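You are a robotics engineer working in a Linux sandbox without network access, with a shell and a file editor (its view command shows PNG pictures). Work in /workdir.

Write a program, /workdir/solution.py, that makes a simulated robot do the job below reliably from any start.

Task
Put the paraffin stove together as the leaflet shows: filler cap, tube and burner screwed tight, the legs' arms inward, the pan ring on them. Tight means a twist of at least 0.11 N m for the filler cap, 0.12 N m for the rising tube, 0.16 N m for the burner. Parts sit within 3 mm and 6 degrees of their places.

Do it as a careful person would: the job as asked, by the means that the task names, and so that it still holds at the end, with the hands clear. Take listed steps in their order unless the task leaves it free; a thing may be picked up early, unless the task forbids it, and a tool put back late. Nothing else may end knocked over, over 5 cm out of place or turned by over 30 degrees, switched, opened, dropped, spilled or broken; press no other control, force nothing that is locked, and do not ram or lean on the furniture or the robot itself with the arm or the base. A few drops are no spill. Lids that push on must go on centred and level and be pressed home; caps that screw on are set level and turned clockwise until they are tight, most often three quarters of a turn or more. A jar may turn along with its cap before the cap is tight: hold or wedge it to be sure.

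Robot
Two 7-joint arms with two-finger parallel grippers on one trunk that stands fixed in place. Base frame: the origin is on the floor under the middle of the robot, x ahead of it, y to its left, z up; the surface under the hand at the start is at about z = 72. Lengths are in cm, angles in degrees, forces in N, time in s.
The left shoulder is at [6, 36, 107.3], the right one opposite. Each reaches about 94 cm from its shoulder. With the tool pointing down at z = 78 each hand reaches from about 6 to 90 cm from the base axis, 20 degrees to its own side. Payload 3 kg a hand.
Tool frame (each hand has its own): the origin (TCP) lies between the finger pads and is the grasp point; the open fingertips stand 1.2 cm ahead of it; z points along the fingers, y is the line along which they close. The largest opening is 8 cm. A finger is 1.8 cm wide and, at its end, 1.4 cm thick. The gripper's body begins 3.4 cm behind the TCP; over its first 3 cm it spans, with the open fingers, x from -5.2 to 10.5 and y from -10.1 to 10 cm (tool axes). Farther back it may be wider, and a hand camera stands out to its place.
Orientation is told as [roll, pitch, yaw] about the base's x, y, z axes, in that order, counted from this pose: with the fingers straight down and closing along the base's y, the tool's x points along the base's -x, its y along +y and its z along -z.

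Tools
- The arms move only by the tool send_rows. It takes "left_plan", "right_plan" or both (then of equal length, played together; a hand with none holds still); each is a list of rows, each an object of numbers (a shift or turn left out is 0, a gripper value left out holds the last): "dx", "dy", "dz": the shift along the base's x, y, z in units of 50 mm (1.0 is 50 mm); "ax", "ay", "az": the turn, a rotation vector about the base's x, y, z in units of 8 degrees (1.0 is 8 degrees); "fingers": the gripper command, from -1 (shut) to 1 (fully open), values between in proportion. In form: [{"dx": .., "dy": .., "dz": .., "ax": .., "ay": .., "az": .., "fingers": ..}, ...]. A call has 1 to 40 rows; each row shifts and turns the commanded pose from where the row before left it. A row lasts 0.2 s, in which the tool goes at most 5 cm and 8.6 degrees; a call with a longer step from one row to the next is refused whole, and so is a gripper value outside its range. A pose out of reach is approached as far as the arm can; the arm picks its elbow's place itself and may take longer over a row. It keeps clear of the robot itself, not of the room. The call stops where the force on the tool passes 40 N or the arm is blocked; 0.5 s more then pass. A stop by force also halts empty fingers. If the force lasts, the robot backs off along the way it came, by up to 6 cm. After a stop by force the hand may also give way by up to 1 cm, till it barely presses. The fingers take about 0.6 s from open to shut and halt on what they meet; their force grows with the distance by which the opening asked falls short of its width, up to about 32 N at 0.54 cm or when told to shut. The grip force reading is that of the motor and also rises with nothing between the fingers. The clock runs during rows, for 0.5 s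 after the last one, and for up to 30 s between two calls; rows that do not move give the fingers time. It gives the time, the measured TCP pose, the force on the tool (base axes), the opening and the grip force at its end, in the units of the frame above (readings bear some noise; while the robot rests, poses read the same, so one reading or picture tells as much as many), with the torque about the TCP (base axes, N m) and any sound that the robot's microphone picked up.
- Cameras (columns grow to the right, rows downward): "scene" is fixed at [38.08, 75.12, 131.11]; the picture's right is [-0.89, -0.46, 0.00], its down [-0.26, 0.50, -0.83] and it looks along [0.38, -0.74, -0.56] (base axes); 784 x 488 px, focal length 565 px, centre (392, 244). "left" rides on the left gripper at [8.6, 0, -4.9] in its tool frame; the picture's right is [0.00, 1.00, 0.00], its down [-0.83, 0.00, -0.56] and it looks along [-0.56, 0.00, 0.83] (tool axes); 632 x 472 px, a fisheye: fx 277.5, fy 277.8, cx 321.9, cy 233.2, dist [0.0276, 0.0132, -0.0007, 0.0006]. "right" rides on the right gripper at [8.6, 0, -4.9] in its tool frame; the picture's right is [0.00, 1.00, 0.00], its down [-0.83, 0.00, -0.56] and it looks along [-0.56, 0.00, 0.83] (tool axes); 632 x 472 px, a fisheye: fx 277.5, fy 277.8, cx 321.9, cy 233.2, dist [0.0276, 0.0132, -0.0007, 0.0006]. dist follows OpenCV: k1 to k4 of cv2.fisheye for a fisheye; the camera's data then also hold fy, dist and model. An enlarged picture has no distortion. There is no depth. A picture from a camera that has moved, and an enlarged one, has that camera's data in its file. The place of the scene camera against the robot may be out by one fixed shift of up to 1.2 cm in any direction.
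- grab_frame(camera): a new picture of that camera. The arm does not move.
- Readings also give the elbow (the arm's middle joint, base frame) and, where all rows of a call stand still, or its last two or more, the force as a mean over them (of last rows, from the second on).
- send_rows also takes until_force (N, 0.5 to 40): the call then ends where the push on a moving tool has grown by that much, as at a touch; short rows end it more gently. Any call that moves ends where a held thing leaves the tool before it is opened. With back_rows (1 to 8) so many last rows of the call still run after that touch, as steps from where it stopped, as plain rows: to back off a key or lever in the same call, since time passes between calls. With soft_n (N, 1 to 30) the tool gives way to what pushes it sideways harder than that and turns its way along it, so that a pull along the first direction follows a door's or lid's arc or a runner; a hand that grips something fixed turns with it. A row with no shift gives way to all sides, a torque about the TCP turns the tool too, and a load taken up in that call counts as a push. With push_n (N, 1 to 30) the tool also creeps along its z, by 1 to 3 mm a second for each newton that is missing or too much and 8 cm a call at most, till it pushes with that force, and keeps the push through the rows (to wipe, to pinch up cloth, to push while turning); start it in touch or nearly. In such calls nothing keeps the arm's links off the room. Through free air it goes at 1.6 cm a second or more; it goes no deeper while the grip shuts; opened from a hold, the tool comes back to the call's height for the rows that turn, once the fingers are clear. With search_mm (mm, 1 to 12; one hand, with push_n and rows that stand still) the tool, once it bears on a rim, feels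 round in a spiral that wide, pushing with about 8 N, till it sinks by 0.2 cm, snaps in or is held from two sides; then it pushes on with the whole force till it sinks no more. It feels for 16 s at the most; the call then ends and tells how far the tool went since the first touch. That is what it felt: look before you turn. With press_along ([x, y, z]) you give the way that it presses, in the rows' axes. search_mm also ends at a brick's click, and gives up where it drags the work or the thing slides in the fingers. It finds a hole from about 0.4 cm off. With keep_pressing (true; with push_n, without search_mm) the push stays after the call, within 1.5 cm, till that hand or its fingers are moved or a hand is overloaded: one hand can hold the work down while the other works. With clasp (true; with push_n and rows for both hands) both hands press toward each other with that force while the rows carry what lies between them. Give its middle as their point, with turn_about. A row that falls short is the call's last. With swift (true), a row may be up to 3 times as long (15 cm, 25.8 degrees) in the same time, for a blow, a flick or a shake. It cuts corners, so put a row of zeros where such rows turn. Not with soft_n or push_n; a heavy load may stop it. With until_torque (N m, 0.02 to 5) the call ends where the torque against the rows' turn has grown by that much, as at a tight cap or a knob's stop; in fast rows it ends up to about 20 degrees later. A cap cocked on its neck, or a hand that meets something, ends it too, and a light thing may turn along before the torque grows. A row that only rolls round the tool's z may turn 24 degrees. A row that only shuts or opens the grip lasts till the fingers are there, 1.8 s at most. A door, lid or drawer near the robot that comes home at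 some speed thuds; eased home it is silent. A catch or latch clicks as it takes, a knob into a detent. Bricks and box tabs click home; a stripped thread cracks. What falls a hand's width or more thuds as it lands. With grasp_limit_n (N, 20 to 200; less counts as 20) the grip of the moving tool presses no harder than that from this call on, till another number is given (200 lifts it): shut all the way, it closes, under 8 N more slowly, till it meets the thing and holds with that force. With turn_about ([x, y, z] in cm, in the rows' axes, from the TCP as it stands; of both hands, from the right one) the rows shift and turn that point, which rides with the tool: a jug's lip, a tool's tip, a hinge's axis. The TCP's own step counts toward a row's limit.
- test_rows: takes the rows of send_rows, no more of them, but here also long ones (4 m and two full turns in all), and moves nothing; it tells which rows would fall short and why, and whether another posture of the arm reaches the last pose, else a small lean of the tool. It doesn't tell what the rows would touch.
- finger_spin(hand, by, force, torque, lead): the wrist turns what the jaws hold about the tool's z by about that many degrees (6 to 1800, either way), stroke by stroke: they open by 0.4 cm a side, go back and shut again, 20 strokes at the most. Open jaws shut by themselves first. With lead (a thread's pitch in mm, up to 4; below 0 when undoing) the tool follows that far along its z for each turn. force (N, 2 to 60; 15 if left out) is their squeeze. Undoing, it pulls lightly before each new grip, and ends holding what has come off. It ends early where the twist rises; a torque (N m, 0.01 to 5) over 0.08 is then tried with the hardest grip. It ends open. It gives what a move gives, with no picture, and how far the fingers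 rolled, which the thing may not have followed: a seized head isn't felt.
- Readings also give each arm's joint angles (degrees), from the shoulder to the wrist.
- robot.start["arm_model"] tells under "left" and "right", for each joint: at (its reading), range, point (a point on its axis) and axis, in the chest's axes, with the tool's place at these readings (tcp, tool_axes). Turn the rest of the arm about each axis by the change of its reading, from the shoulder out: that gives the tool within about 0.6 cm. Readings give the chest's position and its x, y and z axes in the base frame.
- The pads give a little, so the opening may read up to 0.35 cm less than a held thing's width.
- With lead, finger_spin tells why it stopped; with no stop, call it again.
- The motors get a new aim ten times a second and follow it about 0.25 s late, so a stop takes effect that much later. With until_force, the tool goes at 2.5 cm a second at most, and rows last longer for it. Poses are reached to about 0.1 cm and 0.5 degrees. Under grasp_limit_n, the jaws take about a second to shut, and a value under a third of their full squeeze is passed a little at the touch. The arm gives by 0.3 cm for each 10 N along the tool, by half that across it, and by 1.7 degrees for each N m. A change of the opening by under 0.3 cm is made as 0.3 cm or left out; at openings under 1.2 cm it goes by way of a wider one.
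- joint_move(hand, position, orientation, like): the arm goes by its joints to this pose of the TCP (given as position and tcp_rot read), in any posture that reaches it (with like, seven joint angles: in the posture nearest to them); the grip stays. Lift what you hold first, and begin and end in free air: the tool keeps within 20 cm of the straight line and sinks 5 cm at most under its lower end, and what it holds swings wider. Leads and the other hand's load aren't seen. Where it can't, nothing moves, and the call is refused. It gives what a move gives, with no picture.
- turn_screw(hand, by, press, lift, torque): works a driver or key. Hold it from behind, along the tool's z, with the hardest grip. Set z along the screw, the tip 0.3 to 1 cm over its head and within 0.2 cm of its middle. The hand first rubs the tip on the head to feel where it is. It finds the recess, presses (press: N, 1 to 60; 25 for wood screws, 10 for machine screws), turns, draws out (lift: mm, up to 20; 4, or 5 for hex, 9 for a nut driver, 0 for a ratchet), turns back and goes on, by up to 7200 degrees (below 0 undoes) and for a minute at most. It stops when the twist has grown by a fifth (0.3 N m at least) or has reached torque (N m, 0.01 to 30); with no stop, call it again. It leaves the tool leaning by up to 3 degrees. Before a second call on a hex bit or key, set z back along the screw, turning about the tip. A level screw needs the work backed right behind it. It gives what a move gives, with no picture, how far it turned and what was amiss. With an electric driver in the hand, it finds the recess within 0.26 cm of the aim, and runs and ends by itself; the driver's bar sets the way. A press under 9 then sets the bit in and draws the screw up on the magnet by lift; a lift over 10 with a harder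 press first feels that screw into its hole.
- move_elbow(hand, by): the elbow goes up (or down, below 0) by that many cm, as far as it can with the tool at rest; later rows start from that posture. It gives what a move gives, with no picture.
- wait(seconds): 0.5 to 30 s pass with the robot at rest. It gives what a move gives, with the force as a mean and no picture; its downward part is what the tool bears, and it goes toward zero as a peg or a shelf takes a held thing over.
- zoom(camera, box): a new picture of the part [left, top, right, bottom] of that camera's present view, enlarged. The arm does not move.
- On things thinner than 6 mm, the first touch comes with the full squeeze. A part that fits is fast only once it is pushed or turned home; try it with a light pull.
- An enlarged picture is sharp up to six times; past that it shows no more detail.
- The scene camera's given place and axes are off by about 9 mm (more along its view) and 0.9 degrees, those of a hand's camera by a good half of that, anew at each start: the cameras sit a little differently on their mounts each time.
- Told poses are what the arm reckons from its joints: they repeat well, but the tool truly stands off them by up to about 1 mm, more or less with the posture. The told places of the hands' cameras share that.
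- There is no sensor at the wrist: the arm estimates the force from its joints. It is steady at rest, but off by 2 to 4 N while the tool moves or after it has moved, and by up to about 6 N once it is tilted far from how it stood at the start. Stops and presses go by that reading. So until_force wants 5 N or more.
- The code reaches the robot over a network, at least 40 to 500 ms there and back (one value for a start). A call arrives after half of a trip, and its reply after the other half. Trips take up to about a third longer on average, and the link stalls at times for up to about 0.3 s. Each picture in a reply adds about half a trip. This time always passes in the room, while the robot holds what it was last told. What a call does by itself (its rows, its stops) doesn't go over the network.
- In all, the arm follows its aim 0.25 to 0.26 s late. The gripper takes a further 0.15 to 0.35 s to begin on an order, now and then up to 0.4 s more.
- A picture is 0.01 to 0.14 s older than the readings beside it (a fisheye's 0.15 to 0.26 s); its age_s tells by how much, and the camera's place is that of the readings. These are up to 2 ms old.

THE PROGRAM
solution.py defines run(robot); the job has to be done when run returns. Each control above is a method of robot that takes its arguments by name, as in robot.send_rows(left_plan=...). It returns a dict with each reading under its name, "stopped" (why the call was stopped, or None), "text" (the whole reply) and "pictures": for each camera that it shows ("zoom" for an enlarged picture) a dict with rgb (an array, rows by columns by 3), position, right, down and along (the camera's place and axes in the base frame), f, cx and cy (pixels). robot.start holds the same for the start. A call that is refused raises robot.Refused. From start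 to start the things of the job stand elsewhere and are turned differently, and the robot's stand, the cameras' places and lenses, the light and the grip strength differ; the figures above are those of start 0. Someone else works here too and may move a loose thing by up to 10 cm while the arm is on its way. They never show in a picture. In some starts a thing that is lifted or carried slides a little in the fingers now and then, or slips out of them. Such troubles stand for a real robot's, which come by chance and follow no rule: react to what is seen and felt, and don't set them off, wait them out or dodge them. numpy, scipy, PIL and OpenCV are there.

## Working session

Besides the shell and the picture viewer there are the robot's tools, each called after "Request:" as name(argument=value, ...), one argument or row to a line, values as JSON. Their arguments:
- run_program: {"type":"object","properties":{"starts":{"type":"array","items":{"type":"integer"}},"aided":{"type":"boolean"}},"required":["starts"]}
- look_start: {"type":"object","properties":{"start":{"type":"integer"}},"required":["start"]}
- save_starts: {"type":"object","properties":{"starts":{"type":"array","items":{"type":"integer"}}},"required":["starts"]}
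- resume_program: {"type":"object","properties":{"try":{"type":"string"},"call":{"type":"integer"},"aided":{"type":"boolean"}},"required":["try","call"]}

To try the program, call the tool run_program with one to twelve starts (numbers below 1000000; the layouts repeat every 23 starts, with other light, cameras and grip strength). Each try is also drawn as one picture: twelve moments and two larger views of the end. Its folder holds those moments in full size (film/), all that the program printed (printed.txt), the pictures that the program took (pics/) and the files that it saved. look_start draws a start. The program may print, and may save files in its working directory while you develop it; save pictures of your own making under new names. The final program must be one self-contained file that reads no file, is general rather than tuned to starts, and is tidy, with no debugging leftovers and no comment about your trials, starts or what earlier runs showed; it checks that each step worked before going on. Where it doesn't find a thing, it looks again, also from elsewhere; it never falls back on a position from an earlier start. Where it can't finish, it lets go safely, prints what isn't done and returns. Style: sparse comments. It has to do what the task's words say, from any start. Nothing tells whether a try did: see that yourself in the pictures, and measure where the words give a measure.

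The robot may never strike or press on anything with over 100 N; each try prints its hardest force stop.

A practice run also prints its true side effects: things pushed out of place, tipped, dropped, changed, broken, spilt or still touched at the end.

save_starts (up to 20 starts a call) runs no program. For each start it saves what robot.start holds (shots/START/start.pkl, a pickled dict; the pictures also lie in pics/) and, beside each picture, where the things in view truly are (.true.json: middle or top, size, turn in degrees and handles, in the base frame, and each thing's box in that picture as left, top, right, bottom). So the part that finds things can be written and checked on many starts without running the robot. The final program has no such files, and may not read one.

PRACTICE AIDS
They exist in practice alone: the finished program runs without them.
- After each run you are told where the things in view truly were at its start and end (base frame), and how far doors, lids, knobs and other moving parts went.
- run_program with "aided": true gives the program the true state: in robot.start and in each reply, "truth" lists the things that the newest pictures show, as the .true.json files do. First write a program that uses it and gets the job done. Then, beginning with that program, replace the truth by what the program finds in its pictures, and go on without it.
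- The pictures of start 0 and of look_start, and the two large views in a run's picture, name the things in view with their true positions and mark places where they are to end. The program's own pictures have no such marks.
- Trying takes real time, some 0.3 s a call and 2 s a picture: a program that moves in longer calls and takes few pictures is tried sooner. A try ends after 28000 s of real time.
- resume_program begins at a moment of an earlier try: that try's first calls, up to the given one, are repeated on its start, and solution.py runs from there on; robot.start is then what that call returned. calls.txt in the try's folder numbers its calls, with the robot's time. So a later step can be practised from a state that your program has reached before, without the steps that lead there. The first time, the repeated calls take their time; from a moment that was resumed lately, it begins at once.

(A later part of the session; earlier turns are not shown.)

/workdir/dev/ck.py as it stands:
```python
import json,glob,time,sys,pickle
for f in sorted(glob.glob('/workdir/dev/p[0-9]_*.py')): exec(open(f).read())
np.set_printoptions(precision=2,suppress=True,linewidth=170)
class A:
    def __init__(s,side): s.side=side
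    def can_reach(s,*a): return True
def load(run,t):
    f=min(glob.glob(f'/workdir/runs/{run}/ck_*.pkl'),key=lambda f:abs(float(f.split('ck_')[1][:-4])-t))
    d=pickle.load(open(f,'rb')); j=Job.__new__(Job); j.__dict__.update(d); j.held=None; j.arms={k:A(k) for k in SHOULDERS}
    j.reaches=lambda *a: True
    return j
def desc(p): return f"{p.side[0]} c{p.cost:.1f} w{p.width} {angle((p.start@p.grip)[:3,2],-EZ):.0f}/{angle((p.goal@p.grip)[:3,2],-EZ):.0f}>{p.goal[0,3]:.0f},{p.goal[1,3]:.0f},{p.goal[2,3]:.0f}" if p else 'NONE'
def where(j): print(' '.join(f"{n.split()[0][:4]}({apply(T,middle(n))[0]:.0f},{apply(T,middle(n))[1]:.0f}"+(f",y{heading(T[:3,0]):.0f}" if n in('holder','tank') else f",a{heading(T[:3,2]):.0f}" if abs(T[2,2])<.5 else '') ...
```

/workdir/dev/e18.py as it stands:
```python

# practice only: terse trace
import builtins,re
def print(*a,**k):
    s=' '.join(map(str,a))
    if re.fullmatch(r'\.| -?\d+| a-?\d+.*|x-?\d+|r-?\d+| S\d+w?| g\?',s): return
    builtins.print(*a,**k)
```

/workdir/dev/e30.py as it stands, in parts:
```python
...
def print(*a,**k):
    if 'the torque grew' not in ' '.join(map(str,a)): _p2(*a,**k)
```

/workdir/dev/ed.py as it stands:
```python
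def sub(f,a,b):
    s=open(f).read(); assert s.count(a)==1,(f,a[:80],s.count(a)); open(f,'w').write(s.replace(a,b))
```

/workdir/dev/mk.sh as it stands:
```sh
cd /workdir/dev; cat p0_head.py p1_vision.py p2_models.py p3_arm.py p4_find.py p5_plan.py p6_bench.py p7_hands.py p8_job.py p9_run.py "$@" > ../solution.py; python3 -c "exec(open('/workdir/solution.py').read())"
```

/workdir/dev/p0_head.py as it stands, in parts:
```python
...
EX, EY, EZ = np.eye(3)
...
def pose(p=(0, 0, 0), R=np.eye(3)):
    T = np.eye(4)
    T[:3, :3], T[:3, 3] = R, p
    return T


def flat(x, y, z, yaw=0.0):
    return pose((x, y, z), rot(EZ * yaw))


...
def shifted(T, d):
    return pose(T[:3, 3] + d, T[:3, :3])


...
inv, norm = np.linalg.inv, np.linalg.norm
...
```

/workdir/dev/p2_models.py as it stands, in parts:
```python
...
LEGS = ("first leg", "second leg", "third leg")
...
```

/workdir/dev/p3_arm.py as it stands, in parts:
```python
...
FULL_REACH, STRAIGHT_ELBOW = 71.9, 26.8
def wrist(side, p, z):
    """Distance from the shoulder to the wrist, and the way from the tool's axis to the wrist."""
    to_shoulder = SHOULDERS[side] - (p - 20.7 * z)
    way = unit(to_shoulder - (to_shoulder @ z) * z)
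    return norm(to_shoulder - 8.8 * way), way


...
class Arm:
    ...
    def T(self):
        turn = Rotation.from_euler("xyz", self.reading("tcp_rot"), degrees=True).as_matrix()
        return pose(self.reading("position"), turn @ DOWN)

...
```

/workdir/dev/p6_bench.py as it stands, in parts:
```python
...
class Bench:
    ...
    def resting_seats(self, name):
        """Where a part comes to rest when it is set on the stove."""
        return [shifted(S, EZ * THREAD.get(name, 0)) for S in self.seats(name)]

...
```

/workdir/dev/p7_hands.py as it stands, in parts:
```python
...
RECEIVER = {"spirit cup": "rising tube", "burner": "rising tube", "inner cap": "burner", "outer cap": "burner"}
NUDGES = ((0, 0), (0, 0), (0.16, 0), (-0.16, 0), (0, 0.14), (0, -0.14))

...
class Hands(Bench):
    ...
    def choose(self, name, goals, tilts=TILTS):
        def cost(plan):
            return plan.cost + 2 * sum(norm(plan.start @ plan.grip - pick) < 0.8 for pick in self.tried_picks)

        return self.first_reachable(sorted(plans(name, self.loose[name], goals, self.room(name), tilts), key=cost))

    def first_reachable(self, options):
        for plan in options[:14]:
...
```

```bash
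cd /workdir/dev; cat p5_plan.py; sed -n 260,396p p7_hands.py
```

```text
# ---------------------------------------------------------------- choosing grips and ways

SCREWED = ("filler cap", "rising tube", "burner")
BITES = {"filler cap": (0.7, 2.13), "rising tube": (1.8, 2.13), "spirit cup": (0.7, 4.4), "burner": (3.0, 4.2),
         "inner cap": (0.7, 2.5), "outer cap": (1.0, 3.6)}
STEEP = [10, -10, 0]
LEANING, SLANTED, CROSSWISE = ([tilt * way for tilt in tilts for way in (1, -1)] for tilts in (
    (18, 26, 31, 36), (42, 48, 52), (62, 69, 74, 90, 106, 111, 118, 132, 138, 159)))
TILTS = STEEP + LEANING + SLANTED + CROSSWISE + [180]
PAD_CORNERS = np.array([(x, 0, 1.25) for x in (-0.88, 0.88)])
BACK_OFF = 5.0
LET_GO = 0.9
SPIN_RADIUS = 12.6

Plan = collections.namedtuple("Plan", "cost side grip width start goal")


def holds(name):
    """Where the fingers may take a thing: a frame whose y is the closing line, the width there and a cost."""
    if name in SMALL:
        lengthwise = [pose(middle(name), LYING @ rot(EZ * turn)) for turn in (90, 270)]
        return [(pose((0, 0, BITES[name][0])), BITES[name][1], 0.0)] + [(T, 2 * T[2, 3], 1.5) for T in lengthwise]
    if name == "pan ring":
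        return [(flat(0, 5.6, 0.4, turn), 1.41, 0.0) for turn in (0, 180)]
    if name == "tank":
        return ([(S @ flat(out, 0, 2.8, turn), 1.1, out) for S in SOCKETS for out in (0.28, 0.8) for turn in (0, 180)]
                + [(flat(*FILLER_AT, z, turn), 2.2, 4.0) for z in (7.75, 8.05) for turn in range(0, 360, 30)])
    across_arm = [(-1.45, 15.25, 3.9, 0), (-1.45, 15.6, 3.9, 1.5)]
    across_shaft = [(0, z, 1, 3 + abs(z - 9) / 6) for z in (3, 5.5, 8, 10.5, 12.9)]
    return [(flat(x, 0, z, turn), width, cost) for turn in (90, 270) for x, z, width, cost in across_arm + across_shaft]


def spins(name, T):
    """The poses that the thing can't be told from, as far as their y is level."""
    if name not in SMALL and name != "pan ring":
        return [T]
    if abs(T[2, 2]) < 0.99:
        return [T @ flat(0, 0, 0, heading(T[2, :2]) + a) for a in (0, 180)]
    return [T @ flat(0, 0, 0, a) for a in range(0, 360, 30 if PROFILES[name][0] == 12 else 15)]


def skews(name, T):
    """The poses into which closing fingers turn the lying tube, if they come down askew."""
    turns = (20, -20) if name == "rising tube" and abs(T[2, 2]) < 0.5 else ()
    return [S for turn in turns for S in spins(name, turned(T, apply(T, middle(name)), EZ * turn))]


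def hand_boxes(opening, swept=0.0):
    boxes = [((-3.2, -10.3, -11), (3.2, 10.3, -3.4)), ((0, -2.4, -9.2), (11.3, 2.4, -3.9)),
             ((-5.4, -3, -9), (0, 3, -4.3)), ((-5, -5, -25), (5, 5, -9))]
    finger = (1.1, 1.0, 2.7, -3.4, -1.8), (1.0, 0.7, 2.1, -1.8, -0.6), (0.88, 0, 1.45, -0.6, 1.25)
    for x, near, far, back, tip in finger:
        boxes += [((-x, opening / 2 + near, back), (x, opening / 2 + far, tip)),
                  ((-x, -opening / 2 - far, back), (x, -opening / 2 - near, tip))]
    return np.array(boxes) - [(0, 0, swept), (0, 0, 0)]


def fingertips(opening):
    across = [side * (opening / 2 + y) for side in (1, -1) for y in (0.6, 1.3)]
    return np.array(list(itertools.product((-0.8, 0, 0.8), across, (0, 1.2))))


def box_gaps(T, boxes, cloud):
    local = np.float32(apply(inv(T), cloud))
    local = local[((local > boxes[:, 0].min(0) - 3) & (local < boxes[:, 1].max(0) + 3)).all(1), None]
    outside = np.maximum(np.maximum(np.float32(boxes[:, 0]) - local, local - np.float32(boxes[:, 1])), 0)
    return np.sqrt((outside * outside).sum(-1).min(0, initial=9.0))


class Room:
    """The table and a cloud of points on all that a hand must keep clear of."""

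    def __init__(self, cloud):
        self.cloud, self.tree = cloud, cKDTree(cloud)
        self.roof = cKDTree(cloud[cloud[:, 2] > TABLE + 4.1, :2])

    def overhangs(self, P):
        """Whether something juts out over points near the table, so that lifting them would hook it."""
        return self.roof.query(P[P[:, 2] < TABLE + 1.8, :2])[0].min(initial=9.0) < 0.3

    def gaps(self, side, T, boxes):
        """Clearance of the forearm and of each of the hand's boxes, from the things and from the table."""
        joint = T[:3, 3] - 20.7 * T[:3, 2]
        length, way = wrist(side, T[:3, 3], T[:3, 2])
        across = np.cross(way, T[:3, 2])
        joint = joint + 8.8 * way
        rise = 0.5 * np.sqrt(max(0.0, 1 - (length / FULL_REACH) ** 2))
        forearm = unit(unit(SHOULDERS[side] - joint) + EZ * rise)
        balls = np.array([joint + a * forearm + b * across for a in (0, 8, 16, 24) for b in (-4, 4)])
        things = np.r_[self.tree.query(balls)[0].min() - 6, box_gaps(T, boxes, self.cloud)]
        lowest = apply(T, boxes.mean(1))[:, 2] - (boxes[:, 1] - boxes[:, 0]) / 2 @ abs(T[2, :3])
        return things, np.r_[balls[:, 2].min() - 6, lowest] - TABLE

    def cost(self, side, T, boxes):
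        """How awkward a pose is for the arm; infinite where it can't be taken."""
        (length, way), back = wrist(side, T[:3, 3], T[:3, 2]), SHOULDERS[side] - T[:3, 3]
        low, high = ROLL_RANGE[side]
        spare, play = FULL_REACH - length, min(roll_of(side, T) - low, high - roll_of(side, T))
        wrist_flips = angle(back, -T[:3, 2]) < 8 or way[:2] @ unit(back[:2]) < 0.3
        if spare < 0.5 or play < 0 or wrist_flips:
            return np.inf
        things, table = self.gaps(side, T, boxes)
        if min(things[:5].min(), table[:5].min()) < 0.5 or min(things.min(), table.min()) < 0.08:
            return np.inf
        near = np.r_[np.minimum(things, table)[:5] / 2.5, things[5:] / 0.8]
        crowding = 2 * (np.clip(1 - near, 0, 1) ** 2).sum()
        stretch = 2 * max(0, 1 - spare / 6) ** 2 + max(0, 1.5 - spare)
        roll = max(0, 1 - play / 50) ** 2 + abs(roll_of(side, T)) / 400
        return crowding + stretch + roll + (angle(T[:3, 2], -EZ) / 45) ** 2


def raised(name, grip, T):
    """The grip, moved up just enough for the fingertips to clear what the thing rests on in the pose T."""
    floor = max(TABLE, apply(T, MESHES[name].V)[:, 2].min())
    height = apply(T @ grip, PAD_CORNERS)[:, 2].min() - floor
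    return shifted(grip, T[2, :3] * max(0.0, (0.17 if name in SMALL else 0.12) - height))


def plans(name, T, goals, room, tilts=TILTS, riders=()):
    """The ways to take a thing at T and put it at one of the goals, best first."""
    if name != "tank" and room.overhangs(apply(T, MESHES[name].cloud)):
        return []
    found, own = [], np.concatenate([MESHES[name].cloud, *riders])
    square, askew, ends = spins(name, T), skews(name, T), [S for goal in goals for S in spins(name, goal)]
    flattest = 0.4 if T[2, 2] < -0.7 else 0.55
    for (hold, width, extra), tilt in itertools.product(holds(name), tilts):
        grip = hold @ pose(R=rot(EY * tilt) @ DOWN)
        starts = square if extra else square + askew
        from_above = [[S for S in poses if (S @ grip)[2, 2] < -flattest] for poses in (starts, ends)]
        if not all(from_above):
            continue
        for poses in from_above:
            grip = raised(name, grip, poses[0])
        if box_gaps(grip, hand_boxes(width + 0.7, BACK_OFF), own).min() < 0.12:
            continue
        taking, leaving = hand_boxes(width + 1.4, BACK_OFF), hand_boxes(width + LET_GO, BACK_OFF)
        uncovered = [S for S in from_above[0] if not room.overhangs(apply(S @ grip, fingertips(width)))]
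        for side in SHOULDERS:
            picks = [(room.cost(side, S @ grip, taking) + angle(S[:3, 2], T[:3, 2]) / 7, S) for S in uncovered]
            picks = [p for p in picks if p[0] < np.inf]
            places = [(room.cost(side, S @ grip, leaving), S) for S in from_above[1]] if picks else []
            pairs = [(a + b + abs(roll_of(side, A @ grip) - roll_of(side, B @ grip)) / 300, A, B)
                     for a, A in sorted(picks, key=first)[:4] for b, B in sorted(places, key=first)[:4] if b < np.inf]
            found += [Plan(cost + extra + 0.5 * bool(tilt % 90), side, grip, width, A, B)
                      for cost, A, B in sorted(pairs, key=first)[:2]]
    return sorted(found, key=first)


def strain(side, P):
    """By how much an arm with its fingers straight down would reach past its easy range at the points P."""
    return np.maximum(norm(P[..., :2] - SHOULDERS[side][:2], axis=-1) - 73, 0)


def view_pose(point, distance, elevation, azimuth):
    """The tool's pose from which its camera looks straight at a point."""
    R = rot(EZ * azimuth) @ rot(EY * (elevation - 55.8)) @ DOWN
    return pose(np.array(point) - R @ (distance * np.array([-0.562, 0, 0.827]) + (8.6, 0, -4.9)), R)


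        gap = self.lower(goal)
        if gap > (0.7 if name in LEGS else 0.25):
            arm.go(shifted(above, EZ), step=0.6)
            raise Trouble(f"the {name} didn't go home")
        self.release(arm)
        if not self.find_on(arm, name, goal, base, SURE[name] - 0.05):
            self.lose(name, goal)
            raise Trouble(f"the {name} isn't where it was put")

    def deliver(self):
        """Tries once to put the held thing where it is to go; after many tries, puts it aside."""
        held = self.held
        held.tries += 1
        if not held.lifted:
            self.lift()
        if self.lost_at and not self.missing():
            self.scan(self.lost_at.pop())
        if not self.survey([held.base or "tank"]):
            raise Trouble(f"the {held.base or 'tank'} isn't found")
        if held.base == "tank":
            goals = self.resting_seats(held.name)
        elif held.base == "holder":
            goals = self.slot_poses()
        elif held.tries == 1:
            goals = [held.goal]
        else:
            turns = [R for posture in postures(held.name, True) for R in posture[::2]]
            goals = [resting(held.name, R, *spot) for spot in self.spots(held.name, held.T) for R in turns]
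        goal = self.suitable(goals) if held.tries <= len(NUDGES) + 1 else None
        if goal is not None:
            held.goal = goal
            return self.insert(goal) if held.base else self.set_down(goal)
        if held.base is None and held.tries > 1:
            return self.abandon()
        held.base, held.tries = "holder" if held.name in LEGS and held.base == "tank" else None, 1

    def spots(self, name, here, shun=None):
        """Free places on the table for a thing, the handiest first."""
        P, radius = GRID[::4, ::4], min(extent(name), 6.5)
        others = np.concatenate([apply(T, MESHES[other].cloud) for other, T in self.poses().items() if other != name]
                                + ([] if shun is None else [shun]))
        gap = cKDTree(others[:, :2]).query(P[..., :2])[0]
        tall = cKDTree(others[others[:, 2] > TABLE + 4.5, :2]).query(P[..., :2])[0]
        reach = np.minimum(*(strain(side, P) + strain(side, self.loose["tank"][:3, 3]) for side in SHOULDERS))
        crowding = np.maximum(5.5 + radius - gap, 0) + np.maximum(11.5 - tall, 0) / 4
        cost = norm(P - here[:3, 3], axis=-1) / 10 + reach + crowding
        cost[(gap < radius + 2.5) | (self.margin()[::4, ::4] < radius + 3)] = np.inf
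        for _ in range(6):
            best = np.unravel_index(cost.argmin(), cost.shape)
            if cost[best] < np.inf:
                yield P[best][:2]
            cost[norm(P - P[best], axis=-1) < 5] = np.inf

    def stopovers(self, name, shun):
        """Resting poses from which a thing can be put in its place, with their bases, the best first."""
        room, seats, here, rated = self.room(name), self.resting_seats(name), self.loose[name], []
        fallen, side = here[2, 2] < 0.7, rot(EX * 90 * np.sign(here[2, 1])) if name in LEGS else LYING
        turns = [rot(EZ * turn) @ side for turn in range(0, 360, 30) if abs(here[2, 2]) < 0.7]
        if name in LEGS:
            for S in self.slot_poses():
                onward = plans(name, S, seats, room)
                if onward or fallen:
                    rated.append((onward[0].cost - 20 if onward else -10, S, "holder"))
            seats = seats + self.slot_poses()
        elif here[2, 2] < -0.7:
            return self.tumbles(name, shun)
        elif name != "rising tube" or not fallen:
            turns.append(np.eye(3))
        for (rank, spot), R in itertools.product(enumerate(self.spots(name, here, shun)), turns):
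            T = resting(name, R, *spot)
            onward = plans(name, T, seats, room, STEEP if R[2, 2] > 0.7 else SLANTED)
            if onward or shun is not None:
                rated.append((rank / 2 + (onward[0].cost if onward else 30), T, None))
        return sorted(rated, key=first)[:30]

    def tumbles(self, name, shun):
        """For a part that is upside down: poses just over the table from which it falls on its side or base."""
        room, here, rated = self.room(name), self.loose[name], []
        for rank, spot in enumerate(self.spots(name, here, shun)):
            rated.append((30 + rank, resting(name, UPSIDE_DOWN, *spot), None))
            goals = [flat(*spot, TABLE + 3.9, turn) @ pose(R=rot(EY * 95)) @ pose(-middle(name))
                     for turn in range(0, 360, 20)]
            rated += [(rank / 2 + plan.cost, plan.goal, None) for plan in plans(name, here, goals, room)[:3]]
        return sorted(rated, key=first)

    def shift(self, name, shun=None):
        """Starts to put a thing where, and how, it is easier to take. False if there is no way to."""
        here = self.loose[name]
        for _, T, base in self.stopovers(name, shun) if plans(name, here, [here], self.room(name)) else ():
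            plan = self.choose(name, [T])
            if plan:
                self.take(name, plan, base)
                return True
        return False

    def put_down_here(self):
        if self.held:
            held, arm = self.held, self.held.arm
            arm.go(shifted(arm.aim, -EZ * (arm.aim[2, 3] - TABLE)), step=0.3, until_force=7)
            arm.grip(min(arm.opening + 1.5, 8))
            self.release(arm)
            self.lose(held.name, held.T)

    def abandon(self):
        """Lowers the held thing, however it hangs, onto a free place."""
        held, room, boxes = self.held, self.room(), hand_boxes(self.held.width + 1.5)
        goals = [resting(held.name, rot(EZ * turn) @ held.T[:3, :3], *spot)
                 for spot in self.spots(held.name, held.T) for turn in range(0, 360, 30)]
        for height in (2, 4, 7, 10):
            costs = [room.cost(held.arm.side, shifted(goal, EZ * height) @ inv(held.H), boxes) for goal in goals]
            if min(costs, default=np.inf) < np.inf:
                self.carry(goals[np.argmin(costs)], height)
                break
        self.put_down_here()

    def lay_flat(self, name, T):
        """Pinches a part that leans at about the pose T and lets it settle elsewhere; False if it can't be got at."""
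        tipped = [R @ rot(EZ * 20) for R in postures(name, True)[0][::8]]
        goals = [shifted(resting(name, R, *spot), 1.5 * EZ) for spot in self.spots(name, T) for R in tipped]
        plan = self.first_reachable([p for p in plans(name, T, goals, self.room()) if name not in LEGS or p.width < 2])
        if not plan:
            return False
        arm, pick = self.arms[plan.side], plan.start @ plan.grip
        self.travel(arm, shifted(pick, -BACK_OFF * pick[:3, 2]), plan.width + 1.8, TABLE + 22)
        if arm.go(shifted(pick, pick[:3, 2]), step=0.25, until_force=7):
            arm.go(shifted(arm.aim, -0.15 * pick[:3, 2]))
        arm.grip(0, grasp_limit_n=200)
        self.held = Held(arm, name, plan.start)
        try:
            if arm.opening < 0.1 or arm.go(shifted(arm.aim, 4 * EZ), step=0.4, until_force=10):
                raise Trouble(f"the {name} couldn't be lifted")
            self.carry(plan.goal, 3)
        finally:
            self.put_down_here()
        return True
```

```bash
cd /workdir/dev; cat > ../solution.py <<'EOF'
def run(robot):
    print('\n'.join(l for l in robot.start['text'].split('\n') if not l.startswith(('left_f','left_g','chest','left_o'))))
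EOF
```

```text
(no output)
```

Request:
resume_program(
  try="086_start245",
  call=709,
)

```text
start 245: the program ran to its end; ended at 1166 s after 0 calls; force stops 0; side effects: ps leg is still touched; picture: runs/087_start245/film.png
truly, at the start (base frame, cm): stove tank middle [74.6, -0.1, 76.0], turned 95.0 degrees; stove leg middle [68.6, -14.3, 80.8], turned -81.0 degrees; stove leg middle [74.0, -13.4, 80.8], turned -81.0 degrees; stove leg middle [79.5, -12.5, 80.8], turned -81.0 degrees; pan ring middle [85.4, -27.6, 72.4], turned 5.0 degrees; spirit cup middle [67.7, 34.6, 72.6], turned 141.0 degrees; inner burner cap middle [80.7, 11.5, 72.6], turned -128.0 degrees; outer burner cap middle [73.2, 19.9, 72.9], turned 55.0 degrees; filler cap middle [60.7, 21.8, 72.7], turned -97.0 degrees; rising tube middle [62.3, 7.0, 73.1], turned -157.0 degrees; burner middle [62.9, -4.2, 74.0], turned 176.0 degrees; leg holder middle [74.5, -14.8, 73.8], turned -81.0 degrees
truly, at the end (base frame, cm): stove tank middle [73.7, 2.5, 76.0], turned 2.0 degrees; stove leg middle [68.3, -1.3, 82.0], turned -148.0 degrees; stove leg middle [78.0, -1.1, 82.0], turned -28.0 degrees; stove leg middle [74.5, 1.9, 98.3], turned 47.0 degrees; pan ring middle [85.4, -27.6, 72.4], turned 5.0 degrees; spirit cup middle [73.1, 1.6, 83.0], turned 95.0 degrees; inner burner cap middle [73.2, 1.7, 86.6], turned -98.0 degrees; outer burner cap middle [73.3, 1.7, 86.8], turned 50.0 degrees; filler cap middle [73.3, -2.7, 79.9], turned 95.0 degrees; rising tube middle [73.1, 1.6, 81.4], turned -178.0 degrees; burner middle [73.1, 1.6, 84.7], turned 150.0 degrees; leg holder middle [74.4, -14.8, 73.8], turned -81.0 degrees; leaflet middle [104.8, -4.3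, 85.3], turned -92.0 degrees
time_s: 1166.2
left_position: [40.06, 40.02, 104.06]
left_tcp_rot: [0.2, 0.0, -0.1]
left_joint angles: [2.9, -35.8, -9.3, 156.9, -6.6, 58.7, -1.3]
left_elbow: [-5.8, 37.9, 137.68]
right_position: [74.38, 1.94, 105.63]
right_tcp_rot: [-0.1, 0.3, 136.5]
right_force: [1.2, -0.4, -1.3]
right_ft_torque: [0.0, 0.07, 0.01]
right_opening: 3.86
right_grasp_force: 31.2
right_joint angles: [22.2, 62.2, 26.8, 25.3, -23.8, 94.7, -103.2]
right_elbow: [33.7, -20.71, 115.52]
right hand out of reach, approached as far as the arm can: row 18 (row 18: the arm is stretched; short by 0.9 cm and 7.0 degrees)
right joints allow a turn about the tool's z of: [230.0, -100.0]
```

View /workdir/runs/086_start244/film.png

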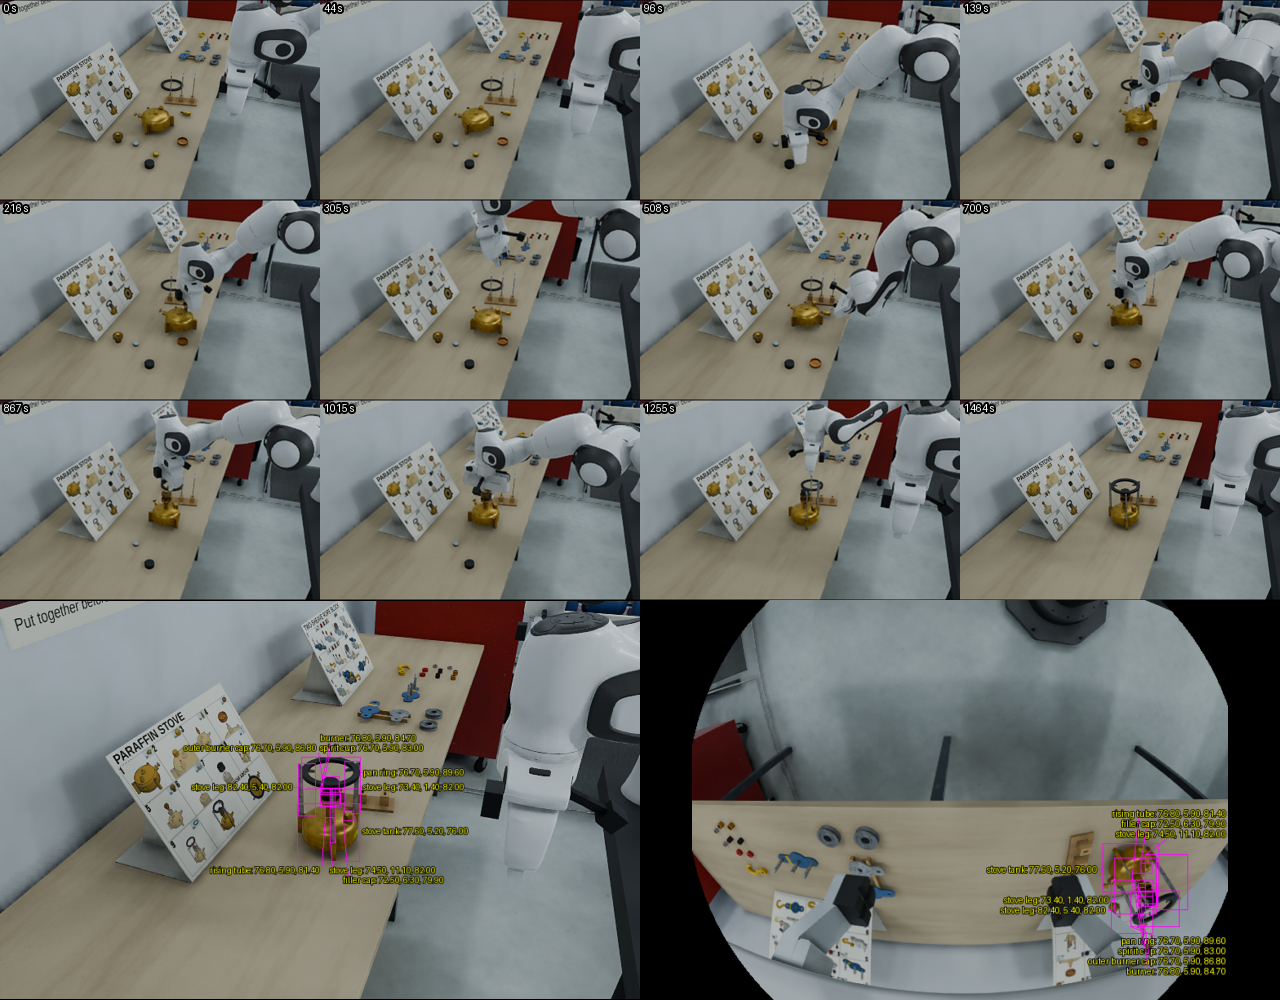

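```bash
cd /workdir/dev; sh mk.sh; cd ../runs; awk '{if(NR>1 && $2-p>8.5) printf "%s:%s(%.0f)%s ",$1,$2,$2-p,substr($4,1,2); p=$2}' 086_start244/calls.txt | fold -w 200
```

```text
32:43.5(9)se 196:300.4(12)te 238:401.0(26)te 256:454.9(26)te 292:529.2(9)se 
```

```bash
cd /workdir/dev; python3 - <<'EOF'
exec(open('ed.py').read())
sub('p7_hands.py','''        def cost(plan):
            return plan.cost + 2 * sum(norm(plan.start @ plan.grip - pick) < 0.8 for pick in self.tried_picks)
''','''        def cost(plan):
            tried = sum(norm(plan.start @ plan.grip - pick) < 0.8 for pick in self.tried_picks)
            aloft = shifted(plan.goal @ plan.grip, EZ * LEG_HOIST)
            stretched = name in LEGS and wrist(plan.side, aloft[:3, 3], aloft[:3, 2])[0] > FULL_REACH - 0.5
            return plan.cost + 2 * tried + 2 * stretched
''')
sub('p7_hands.py','''NUDGES = (''','''LEG_HOIST = 16.5
NUDGES = (''')
EOF
awk 'length>120' p*.py; sh mk.sh dbg.py e11.py e18.py
```

```text
(no output)
```

Request:
run_program(
  starts=[245,244],
  aided=true,
)

```text
start 245: the program ran to its end; ended at 1162 s after 709 calls; force stops 0; side effects: none; picture: runs/088_start245/film.png
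truly, at the start (base frame, cm): stove tank middle [74.6, -0.1, 76.0], turned 95.0 degrees; stove leg middle [68.6, -14.3, 80.8], turned -81.0 degrees; stove leg middle [74.0, -13.4, 80.8], turned -81.0 degrees; stove leg middle [79.5, -12.5, 80.8], turned -81.0 degrees; pan ring middle [85.4, -27.6, 72.4], turned 5.0 degrees; spirit cup middle [67.7, 34.6, 72.6], turned 141.0 degrees; inner burner cap middle [80.7, 11.5, 72.6], turned -128.0 degrees; outer burner cap middle [73.2, 19.9, 72.9], turned 55.0 degrees; filler cap middle [60.7, 21.8, 72.7], turned -97.0 degrees; rising tube middle [62.3, 7.0, 73.1], turned -157.0 degrees; burner middle [62.9, -4.2, 74.0], turned 176.0 degrees; leg holder middle [74.5, -14.8, 73.8], turned -81.0 degrees
truly, at the end (base frame, cm): stove tank middle [65.7, 8.8, 76.0], turned 18.0 degrees; stove leg middle [61.7, 3.6, 82.0], turned -132.0 degrees; stove leg middle [70.7, 6.6, 82.0], turned -12.0 degrees; stove leg middle [63.7, 12.9, 82.0], turned 108.0 degrees; pan ring middle [65.5, 7.8, 89.6], turned 22.0 degrees; spirit cup middle [65.3, 7.7, 83.0], turned 88.0 degrees; inner burner cap middle [65.4, 7.8, 86.6], turned -24.0 degrees; outer burner cap middle [65.4, 7.7, 86.8], turned 55.0 degrees; filler cap middle [66.7, 3.7, 79.9], turned -177.0 degrees; rising tube middle [65.3, 7.7, 81.4], turned 114.0 degrees; burner middle [65.3, 7.7, 84.7], turned 112.0 degrees

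[78] rising l c3 10/10>79,31,73 L86 H80
[127] tank r c2 0/0>64,6,72 L84
[171] filler l c0 0/0>68,6,80 L96 F31 H91 C90
[358] rising l c4 38/52>65,8,79 L88 H83 d0.1/4 C82
[594] spirit l c0 0/0>65,8,82 L86 H87 C88
[648] burner r c1 0/0>65,8,83 L88 H78 d0.3/0 C84
[878] inner  l c5 0/0>65,8,86 L78 H91 C87
[926] outer  l c3 18/18>65,8,86 L96 H80 C93
[969] third  r c1 2/0>61,2,74 L83 w384/30 H90 C86
[1013] second r c1 2/0>72,6,74 L79 w382/31 H85 C84
[1061] first  r c2 2/0>63,15,74 L83 w384/31 H91 C92
[1122] pan ri r c0 0/0>65,8,89 L87 H90 H89 d0.3/5 C87The stove is assembled.
TRUE leg(0,1,0)t0 leg(-1,-1,0)t1 leg(-2,0,0)t2 pan(1,0,0)t0

start 244: the program ran to its end; ended at 1279 s after 805 calls; force stops 0; side effects: none; picture: runs/088_start244/film.png
truly, at the start (base frame, cm): stove tank middle [79.9, 11.9, 76.0], turned -12.0 degrees; stove leg middle [68.1, -10.6, 80.8], turned -80.0 degrees; stove leg middle [73.5, -9.6, 80.8], turned -80.0 degrees; stove leg middle [78.9, -8.6, 80.8], turned -80.0 degrees; pan ring middle [83.3, -25.4, 72.4], turned 16.0 degrees; spirit cup middle [64.9, 18.4, 72.6], turned -122.0 degrees; inner burner cap middle [82.3, 26.0, 72.6], turned 142.0 degrees; outer burner cap middle [72.9, 34.7, 72.9], turned 55.0 degrees; filler cap middle [72.5, 29.0, 72.7], turned -105.0 degrees; rising tube middle [69.0, -0.9, 73.1], turned 0.0 degrees; burner middle [89.9, 26.3, 74.0], turned -45.0 degrees; leg holder middle [74.0, -11.0, 73.8], turned -80.0 degrees
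truly, at the end (base frame, cm): stove tank middle [70.5, 17.2, 76.0], turned -74.0 degrees; stove leg middle [68.0, 12.2, 82.0], turned -104.0 degrees; stove leg middle [74.9, 18.9, 82.0], turned 16.0 degrees; stove leg middle [65.5, 21.4, 82.0], turned 137.0 degrees; pan ring middle [69.4, 17.6, 89.6], turned 61.0 degrees; spirit cup middle [69.4, 17.6, 83.0], turned -69.0 degrees; inner burner cap middle [69.5, 17.6, 86.6], turned -143.0 degrees; outer burner cap middle [69.4, 17.5, 86.8], turned 25.0 degrees; filler cap middle [65.3, 16.4, 79.9], turned -178.0 degrees; rising tube middle [69.5, 17.6, 81.4], turned 61.0 degrees; burner middle [69.5, 17.6, 84.7], turned -85.0 degrees

[61] tank l c0 0/0>69,8,72 L80
[95] filler l c0 0/0>67,4,80 L91 F24 H90 C74 TROUBLE[242] there is no way to fit rising tube f;
[270] tank l c0 0/0>74,13,72 L76 TROUBLE[281] there is no way to fit rising tube f;
[327] spirit l c2 18/18>64,31,72 L91 H85
[362] tank l c0 0/0>68,14,72 L78 TROUBLE[372] there is no way to fit rising tube f;
[411] tank l c0 0/0>69,18,72 L77
[457] rising r c5 16/16>66,2,73 L70 H82 d0.1/3
[511] rising l c4 38/52>69,18,80 L86 H83 C86 -spirit TROUBLE[734] fingers missed spirit cup;
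[762] spirit l c1 10/10>69,18,82 L87 H92 C90
[803] burner l c2 26/26>69,18,83 L79 H73 C84
[1010] inner  l c4 0/0>69,18,86 L86 H90 C87
[1048] outer  l c2 0/0>69,18,86 L92 H68 C82
[1084] third  l c1 2/0>68,11,74 L83 w386/24 H84 C91
[1135] second l c2 20/18>76,19,74 L88 w386/24 H89 C68 0.19,0.07,2
[1179] first  l c4 28/26>64,22,74 L90 w387/24 H83e(0,0,1)y-2 C94
[1242] pan ri r c1 0/0>69,18,89 L84 H88 H83 C80The stove is assembled.
TRUE leg(0,-2,0)t1 leg(0,-2,0)t2 leg(-1,0,0)t1 pan(0,-1,0)t0
```

```bash
cd /workdir/dev; cat > t40.py <<'EOF'
exec(open('ck.py').read())
j=load('088_start245',1055)
j.loose['tank']=flat(73.7,2.5,72,2)@pose((-.64,-.85,0))
leg=[n for n in LEGS if n in j.loose][0]
for h in (0.0,16.5):
    LEG_HOIST=h; p=j.choose(leg,j.resting_seats(leg)); T=shifted(p.goal@p.grip,EZ*16.4)
    print(h,desc(p),'wrist length aloft %.1f of %.1f'%(wrist(p.side,T[:3,3],T[:3,2])[0],FULL_REACH))
EOF
python3 t40.py; mkdir -p old/v60; cp p*.py old/v60/; sh mk.sh; grep -n -E "truth|pickle|open\(|builtins" ../solution.py; md5sum ../solution.py
```

```text
830658b297327170ba0d44ff0b79cc7b  ../solution.py
Traceback (most recent call last):
  File "/workdir/dev/t40.py", line 4, in <module>
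    leg=[n for n in LEGS if n in j.loose][0]
        ~~~~~~~~~~~~~~~~~~~~~~~~~~~~~~~~~^^^
IndexError: list index out of range
```

```bash
cd /workdir/dev; ls ../runs/088_start245/ck_10* | tr '\n' ' '; cat > t40.py <<'EOF'
exec(open('ck.py').read())
for t in (1045,1040,1035,1030):
    j=load('088_start245',t)
    legs=[n for n in LEGS if n in j.loose]
    if len(legs)==1: break
j.loose['tank']=flat(73.7,2.5,72,2)@pose((-.64,-.85,0))
leg=legs[0]
for h in (0.0,16.5):
    LEG_HOIST=h; p=j.choose(leg,j.resting_seats(leg)); T=shifted(p.goal@p.grip,EZ*16.4)
    print(h,desc(p),'wrist length aloft %.1f of %.1f'%(wrist(p.side,T[:3,3],T[:3,2])[0],FULL_REACH))
EOF
python3 t40.py
```

```text
../runs/088_start245/ck_1013.0.pkl ../runs/088_start245/ck_1041.3.pkl ../runs/088_start245/ck_1061.4.pkl ../runs/088_start245/ck_1091.7.pkl 0.0 r c3.6 w3.9 2/0>73,9,74 wrist length aloft 73.4 of 71.9
16.5 r c4.9 w3.9 8/10>73,9,74 wrist length aloft 70.1 of 71.9
```

Request:
run_program(
  starts=[247,248,249,250,251,252],
)

```text
start 247: the program ran to its end; ended at 1122 s after 763 calls; force stops 0; side effects: none; picture: runs/089_start247/film.png
truly, at the start (base frame, cm): stove tank middle [70.3, -2.1, 76.0], turned 2.0 degrees; stove leg middle [78.7, -14.8, 80.8], turned -94.0 degrees; stove leg middle [84.2, -15.3, 80.8], turned -94.0 degrees; stove leg middle [89.6, -15.7, 80.8], turned -94.0 degrees; pan ring middle [69.0, -34.4, 72.4], turned -113.0 degrees; spirit cup middle [87.0, 41.5, 72.6], turned 72.0 degrees; inner burner cap middle [76.4, 21.6, 72.6], turned 120.0 degrees; outer burner cap middle [81.7, 14.9, 72.9], turned -125.0 degrees; filler cap middle [82.0, 22.8, 72.7], turned -171.0 degrees; rising tube middle [72.5, 14.4, 73.1], turned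 135.0 degrees; burner middle [63.2, 15.1, 74.0], turned 41.0 degrees; leg holder middle [84.3, -16.8, 73.8], turned -95.0 degrees
truly, at the end (base frame, cm): stove tank middle [66.5, -5.6, 76.0], turned -147.0 degrees; stove leg middle [69.6, -9.1, 82.0], turned -57.0 degrees; stove leg middle [69.2, 0.4, 82.0], turned 63.0 degrees; stove leg middle [61.0, -4.7, 82.0], turned -177.0 degrees; pan ring middle [66.7, -4.3, 89.6], turned -83.0 degrees; spirit cup middle [66.6, -4.6, 83.0], turned -3.0 degrees; inner burner cap middle [66.6, -4.6, 86.6], turned 90.0 degrees; outer burner cap middle [66.6, -4.6, 86.8], turned -140.0 degrees; filler cap middle [64.3, -0.9, 79.9], turned 10.0 degrees; rising tube middle [66.6, -4.5, 81.4], turned 19.0 degrees; burner middle [66.6, -4.5, 84.7], turned -29.0 degrees
The stove is assembled.

start 248: the program ran to its end; ended at 1018 s after 774 calls; force stops 0; side effects: none; picture: runs/089_start248/film.png
truly, at the start (base frame, cm): stove tank middle [77.8, -1.0, 76.0], turned 77.0 degrees; stove leg middle [72.4, -16.5, 80.8], turned -86.0 degrees; stove leg middle [77.9, -16.1, 80.8], turned -86.0 degrees; stove leg middle [83.4, -15.7, 80.8], turned -86.0 degrees; pan ring middle [79.5, -32.3, 72.4], turned -89.0 degrees; spirit cup middle [67.8, 25.1, 72.6], turned -85.0 degrees; inner burner cap middle [60.9, -1.1, 72.6], turned 115.0 degrees; outer burner cap middle [63.9, 12.7, 72.9], turned -99.0 degrees; filler cap middle [87.4, 29.7, 72.7], turned -72.0 degrees; rising tube middle [81.6, 14.3, 73.1], turned 18.0 degrees; burner middle [77.6, 26.1, 74.0], turned -37.0 degrees; sheave middle [61.5, -76.5, 72.8], turned -90.0 degrees; sheave middle [61.5, -66.5, 72.8], turned -90.0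 degrees; middle plate middle [72.0, -69.3, 73.6], turned -90.0 degrees; plate rest middle [77.0, -70.4, 72.7], turned -90.0 degrees; back cheek middle [72.5, -92.8, 75.0], turned -90.0 degrees
truly, at the end (base frame, cm): stove tank middle [70.6, 1.7, 76.0], turned 49.0 degrees; stove leg middle [70.0, -4.7, 82.0], turned -101.0 degrees; stove leg middle [66.8, 4.3, 82.0], turned 139.0 degrees; stove leg middle [76.0, 2.5, 82.0], turned 19.0 degrees; pan ring middle [71.0, 0.8, 89.6], turned -55.0 degrees; spirit cup middle [70.8, 0.7, 83.0], turned -146.0 degrees; inner burner cap middle [70.8, 0.7, 86.6], turned 86.0 degrees; outer burner cap middle [70.8, 0.7, 86.8], turned -99.0 degrees; filler cap middle [74.1, -2.1, 79.9], turned -146.0 degrees; rising tube middle [70.8, 0.7, 81.4], turned 143.0 degrees; burner middle [70.8, 0.7, 84.7], turned -122.0 degrees
The stove is assembled.

start 249: the program ran to its end; ended at 1300 s after 832 calls; force stops 0; side effects: none; picture: runs/089_start249/film.png
truly, at the start (base frame, cm): stove tank middle [81.1, 3.6, 76.0], turned -96.0 degrees; stove leg middle [72.9, -8.9, 80.8], turned -112.0 degrees; stove leg middle [78.0, -10.9, 80.8], turned -112.0 degrees; stove leg middle [83.0, -13.0, 80.8], turned -112.0 degrees; pan ring middle [79.5, -27.8, 72.4], turned -69.0 degrees; spirit cup middle [86.1, 17.4, 72.6], turned -60.0 degrees; inner burner cap middle [69.0, -3.1, 72.6], turned -64.0 degrees; outer burner cap middle [85.5, 30.5, 72.9], turned 16.0 degrees; filler cap middle [79.9, 23.8, 72.7], turned 45.0 degrees; rising tube middle [59.9, 8.1, 73.1], turned -136.0 degrees; burner middle [66.0, 24.5, 74.0], turned 161.0 degrees; leg holder middle [77.6, -12.4, 73.8], turned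 -112.0 degrees
truly, at the end (base frame, cm): stove tank middle [69.8, 12.4, 76.0], turned -139.0 degrees; stove leg middle [64.2, 12.5, 82.0], turned -168.0 degrees; stove leg middle [73.5, 9.5, 82.0], turned -49.0 degrees; stove leg middle [71.7, 18.7, 82.0], turned 71.0 degrees; pan ring middle [69.8, 13.5, 89.6], turned -38.0 degrees; spirit cup middle [69.8, 13.5, 83.0], turned 38.0 degrees; inner burner cap middle [69.8, 13.5, 86.6], turned -19.0 degrees; outer burner cap middle [69.8, 13.4, 86.8], turned 1.0 degrees; filler cap middle [66.9, 16.7, 79.9], turned -72.0 degrees; rising tube middle [69.8, 13.5, 81.4], turned 16.0 degrees; burner middle [69.8, 13.5, 84.7], turned 97.0 degrees; sheave middle [61.5, -61.5, 72.8], turned -90.0 degrees
Trouble: the first leg isn't where it was put
The stove is assembled.

start 250: the program ran to its end; ended at 1074 s after 731 calls; force stops 0; side effects: none; picture: runs/089_start250/film.png
truly, at the start (base frame, cm): stove tank middle [72.4, -1.1, 76.0], turned -138.0 degrees; stove leg middle [77.6, -15.6, 80.8], turned -111.0 degrees; stove leg middle [82.7, -17.6, 80.8], turned -111.0 degrees; stove leg middle [87.8, -19.6, 80.8], turned -111.0 degrees; pan ring middle [71.4, -41.5, 72.4], turned 107.0 degrees; spirit cup middle [90.7, 37.3, 72.6], turned 123.0 degrees; inner burner cap middle [84.4, 38.9, 72.6], turned -102.0 degrees; outer burner cap middle [67.1, 28.3, 72.9], turned 95.0 degrees; filler cap middle [57.8, 20.1, 72.7], turned -152.0 degrees; rising tube middle [81.8, 26.5, 73.1], turned -58.0 degrees; burner middle [75.6, 21.6, 74.0], turned 98.0 degrees; leg holder middle [82.4, -19.1, 73.8], turned -111.0 degrees
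truly, at the end (base frame, cm): stove tank middle [64.0, -2.1, 76.0], turned 83.0 degrees; stove leg middle [66.8, -7.9, 82.0], turned -67.0 degrees; stove leg middle [59.2, -2.2, 82.0], turned 172.0 degrees; stove leg middle [68.3, 1.6, 82.0], turned 53.0 degrees; pan ring middle [64.8, -2.8, 89.6], turned 138.0 degrees; spirit cup middle [64.8, -2.8, 83.0], turned 101.0 degrees; outer burner cap middle [64.8, -2.8, 86.8], turned 81.0 degrees; filler cap middle [69.1, -3.3, 79.9], turned 40.0 degrees; rising tube middle [64.8, -2.8, 81.4], turned 28.0 degrees; burner middle [64.8, -2.8, 84.7], turned 6.0 degrees
The stove is assembled.

start 251: the program ran to its end; ended at 928 s after 700 calls; force stops 0; side effects: none; picture: runs/089_start251/film.png
truly, at the start (base frame, cm): stove tank middle [65.8, 3.8, 76.0], turned -118.0 degrees; stove leg middle [59.0, -10.5, 80.8], turned -107.0 degrees; stove leg middle [64.3, -12.1, 80.8], turned -107.0 degrees; stove leg middle [69.5, -13.7, 80.8], turned -107.0 degrees; pan ring middle [78.1, -30.4, 72.4], turned -15.0 degrees; spirit cup middle [82.0, 37.1, 72.6], turned -44.0 degrees; inner burner cap middle [71.9, 27.2, 72.6], turned 99.0 degrees; outer burner cap middle [64.2, 28.3, 72.9], turned 66.0 degrees; filler cap middle [68.8, 18.6, 72.7], turned -9.0 degrees; rising tube middle [82.0, 18.5, 73.1], turned -141.0 degrees; burner middle [83.0, -14.7, 74.0], turned 15.0 degrees; leg holder middle [64.1, -13.6, 73.8], turned -107.0 degrees
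truly, at the end (base frame, cm): stove tank middle [62.6, 3.5, 76.0], turned 129.0 degrees; stove leg middle [59.5, 0.1, 82.0], turned -141.0 degrees; stove leg middle [68.9, 1.5, 82.0], turned -21.0 degrees; stove leg middle [63.0, 9.1, 82.0], turned 99.0 degrees; pan ring middle [63.8, 3.6, 89.6], turned 15.0 degrees; spirit cup middle [63.7, 3.5, 83.0], turned -105.0 degrees; inner burner cap middle [63.7, 3.5, 86.6], turned 93.0 degrees; outer burner cap middle [63.7, 3.5, 86.8], turned 51.0 degrees; filler cap middle [67.1, 6.2, 79.9], turned -93.0 degrees; rising tube middle [63.7, 3.6, 81.4], turned 14.0 degrees; burner middle [63.7, 3.6, 84.7], turned -80.0 degrees
The stove is assembled.

start 252: the program ran to its end; ended at 1111 s after 834 calls; force stops 0; side effects: none; picture: runs/089_start252/film.png
truly, at the start (base frame, cm): stove tank middle [65.3, -6.4, 76.0], turned 55.0 degrees; stove leg middle [72.8, -20.4, 80.8], turned -94.0 degrees; stove leg middle [78.3, -20.8, 80.8], turned -94.0 degrees; stove leg middle [83.8, -21.2, 80.8], turned -94.0 degrees; pan ring middle [86.6, -34.4, 72.4], turned 1.0 degrees; spirit cup middle [77.3, 15.8, 72.6], turned 40.0 degrees; inner burner cap middle [66.2, 22.5, 72.6], turned 147.0 degrees; outer burner cap middle [87.1, 19.0, 72.9], turned -85.0 degrees; filler cap middle [62.0, 12.9, 72.7], turned -35.0 degrees; rising tube middle [84.7, -2.3, 73.1], turned -177.0 degrees; burner middle [69.8, 15.4, 74.0], turned 90.0 degrees; sheave middle [61.5, -71.5, 72.8], turned -90.0 degrees; sheave middle [61.5, -81.5, 72.8], turned -90.0 degrees
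truly, at the end (base frame, cm): stove tank middle [64.9, 3.2, 76.0], turned -92.0 degrees; stove leg middle [61.1, -0.7, 82.0], turned -122.0 degrees; stove leg middle [69.7, 3.6, 82.0], turned -2.0 degrees; stove leg middle [61.6, 8.8, 82.0], turned 118.0 degrees; pan ring middle [64.2, 3.8, 89.6], turned 17.0 degrees; spirit cup middle [64.2, 3.8, 83.0], turned -1.0 degrees; inner burner cap middle [64.1, 3.8, 86.6], turned 132.0 degrees; outer burner cap middle [64.1, 3.8, 86.8], turned -82.0 degrees; filler cap middle [59.8, 4.0, 79.9], turned -136.0 degrees; rising tube middle [64.1, 3.8, 81.4], turned -139.0 degrees; burner middle [64.1, 3.8, 84.7], turned 121.0 degrees
Trouble: the rising tube didn't go home
Trouble: stopped in row 4 (left hand): the held thing left the tool; the commanded pose is now the measured one
Trouble: the outer cap slipped out of the fingers
The stove is assembled.
```

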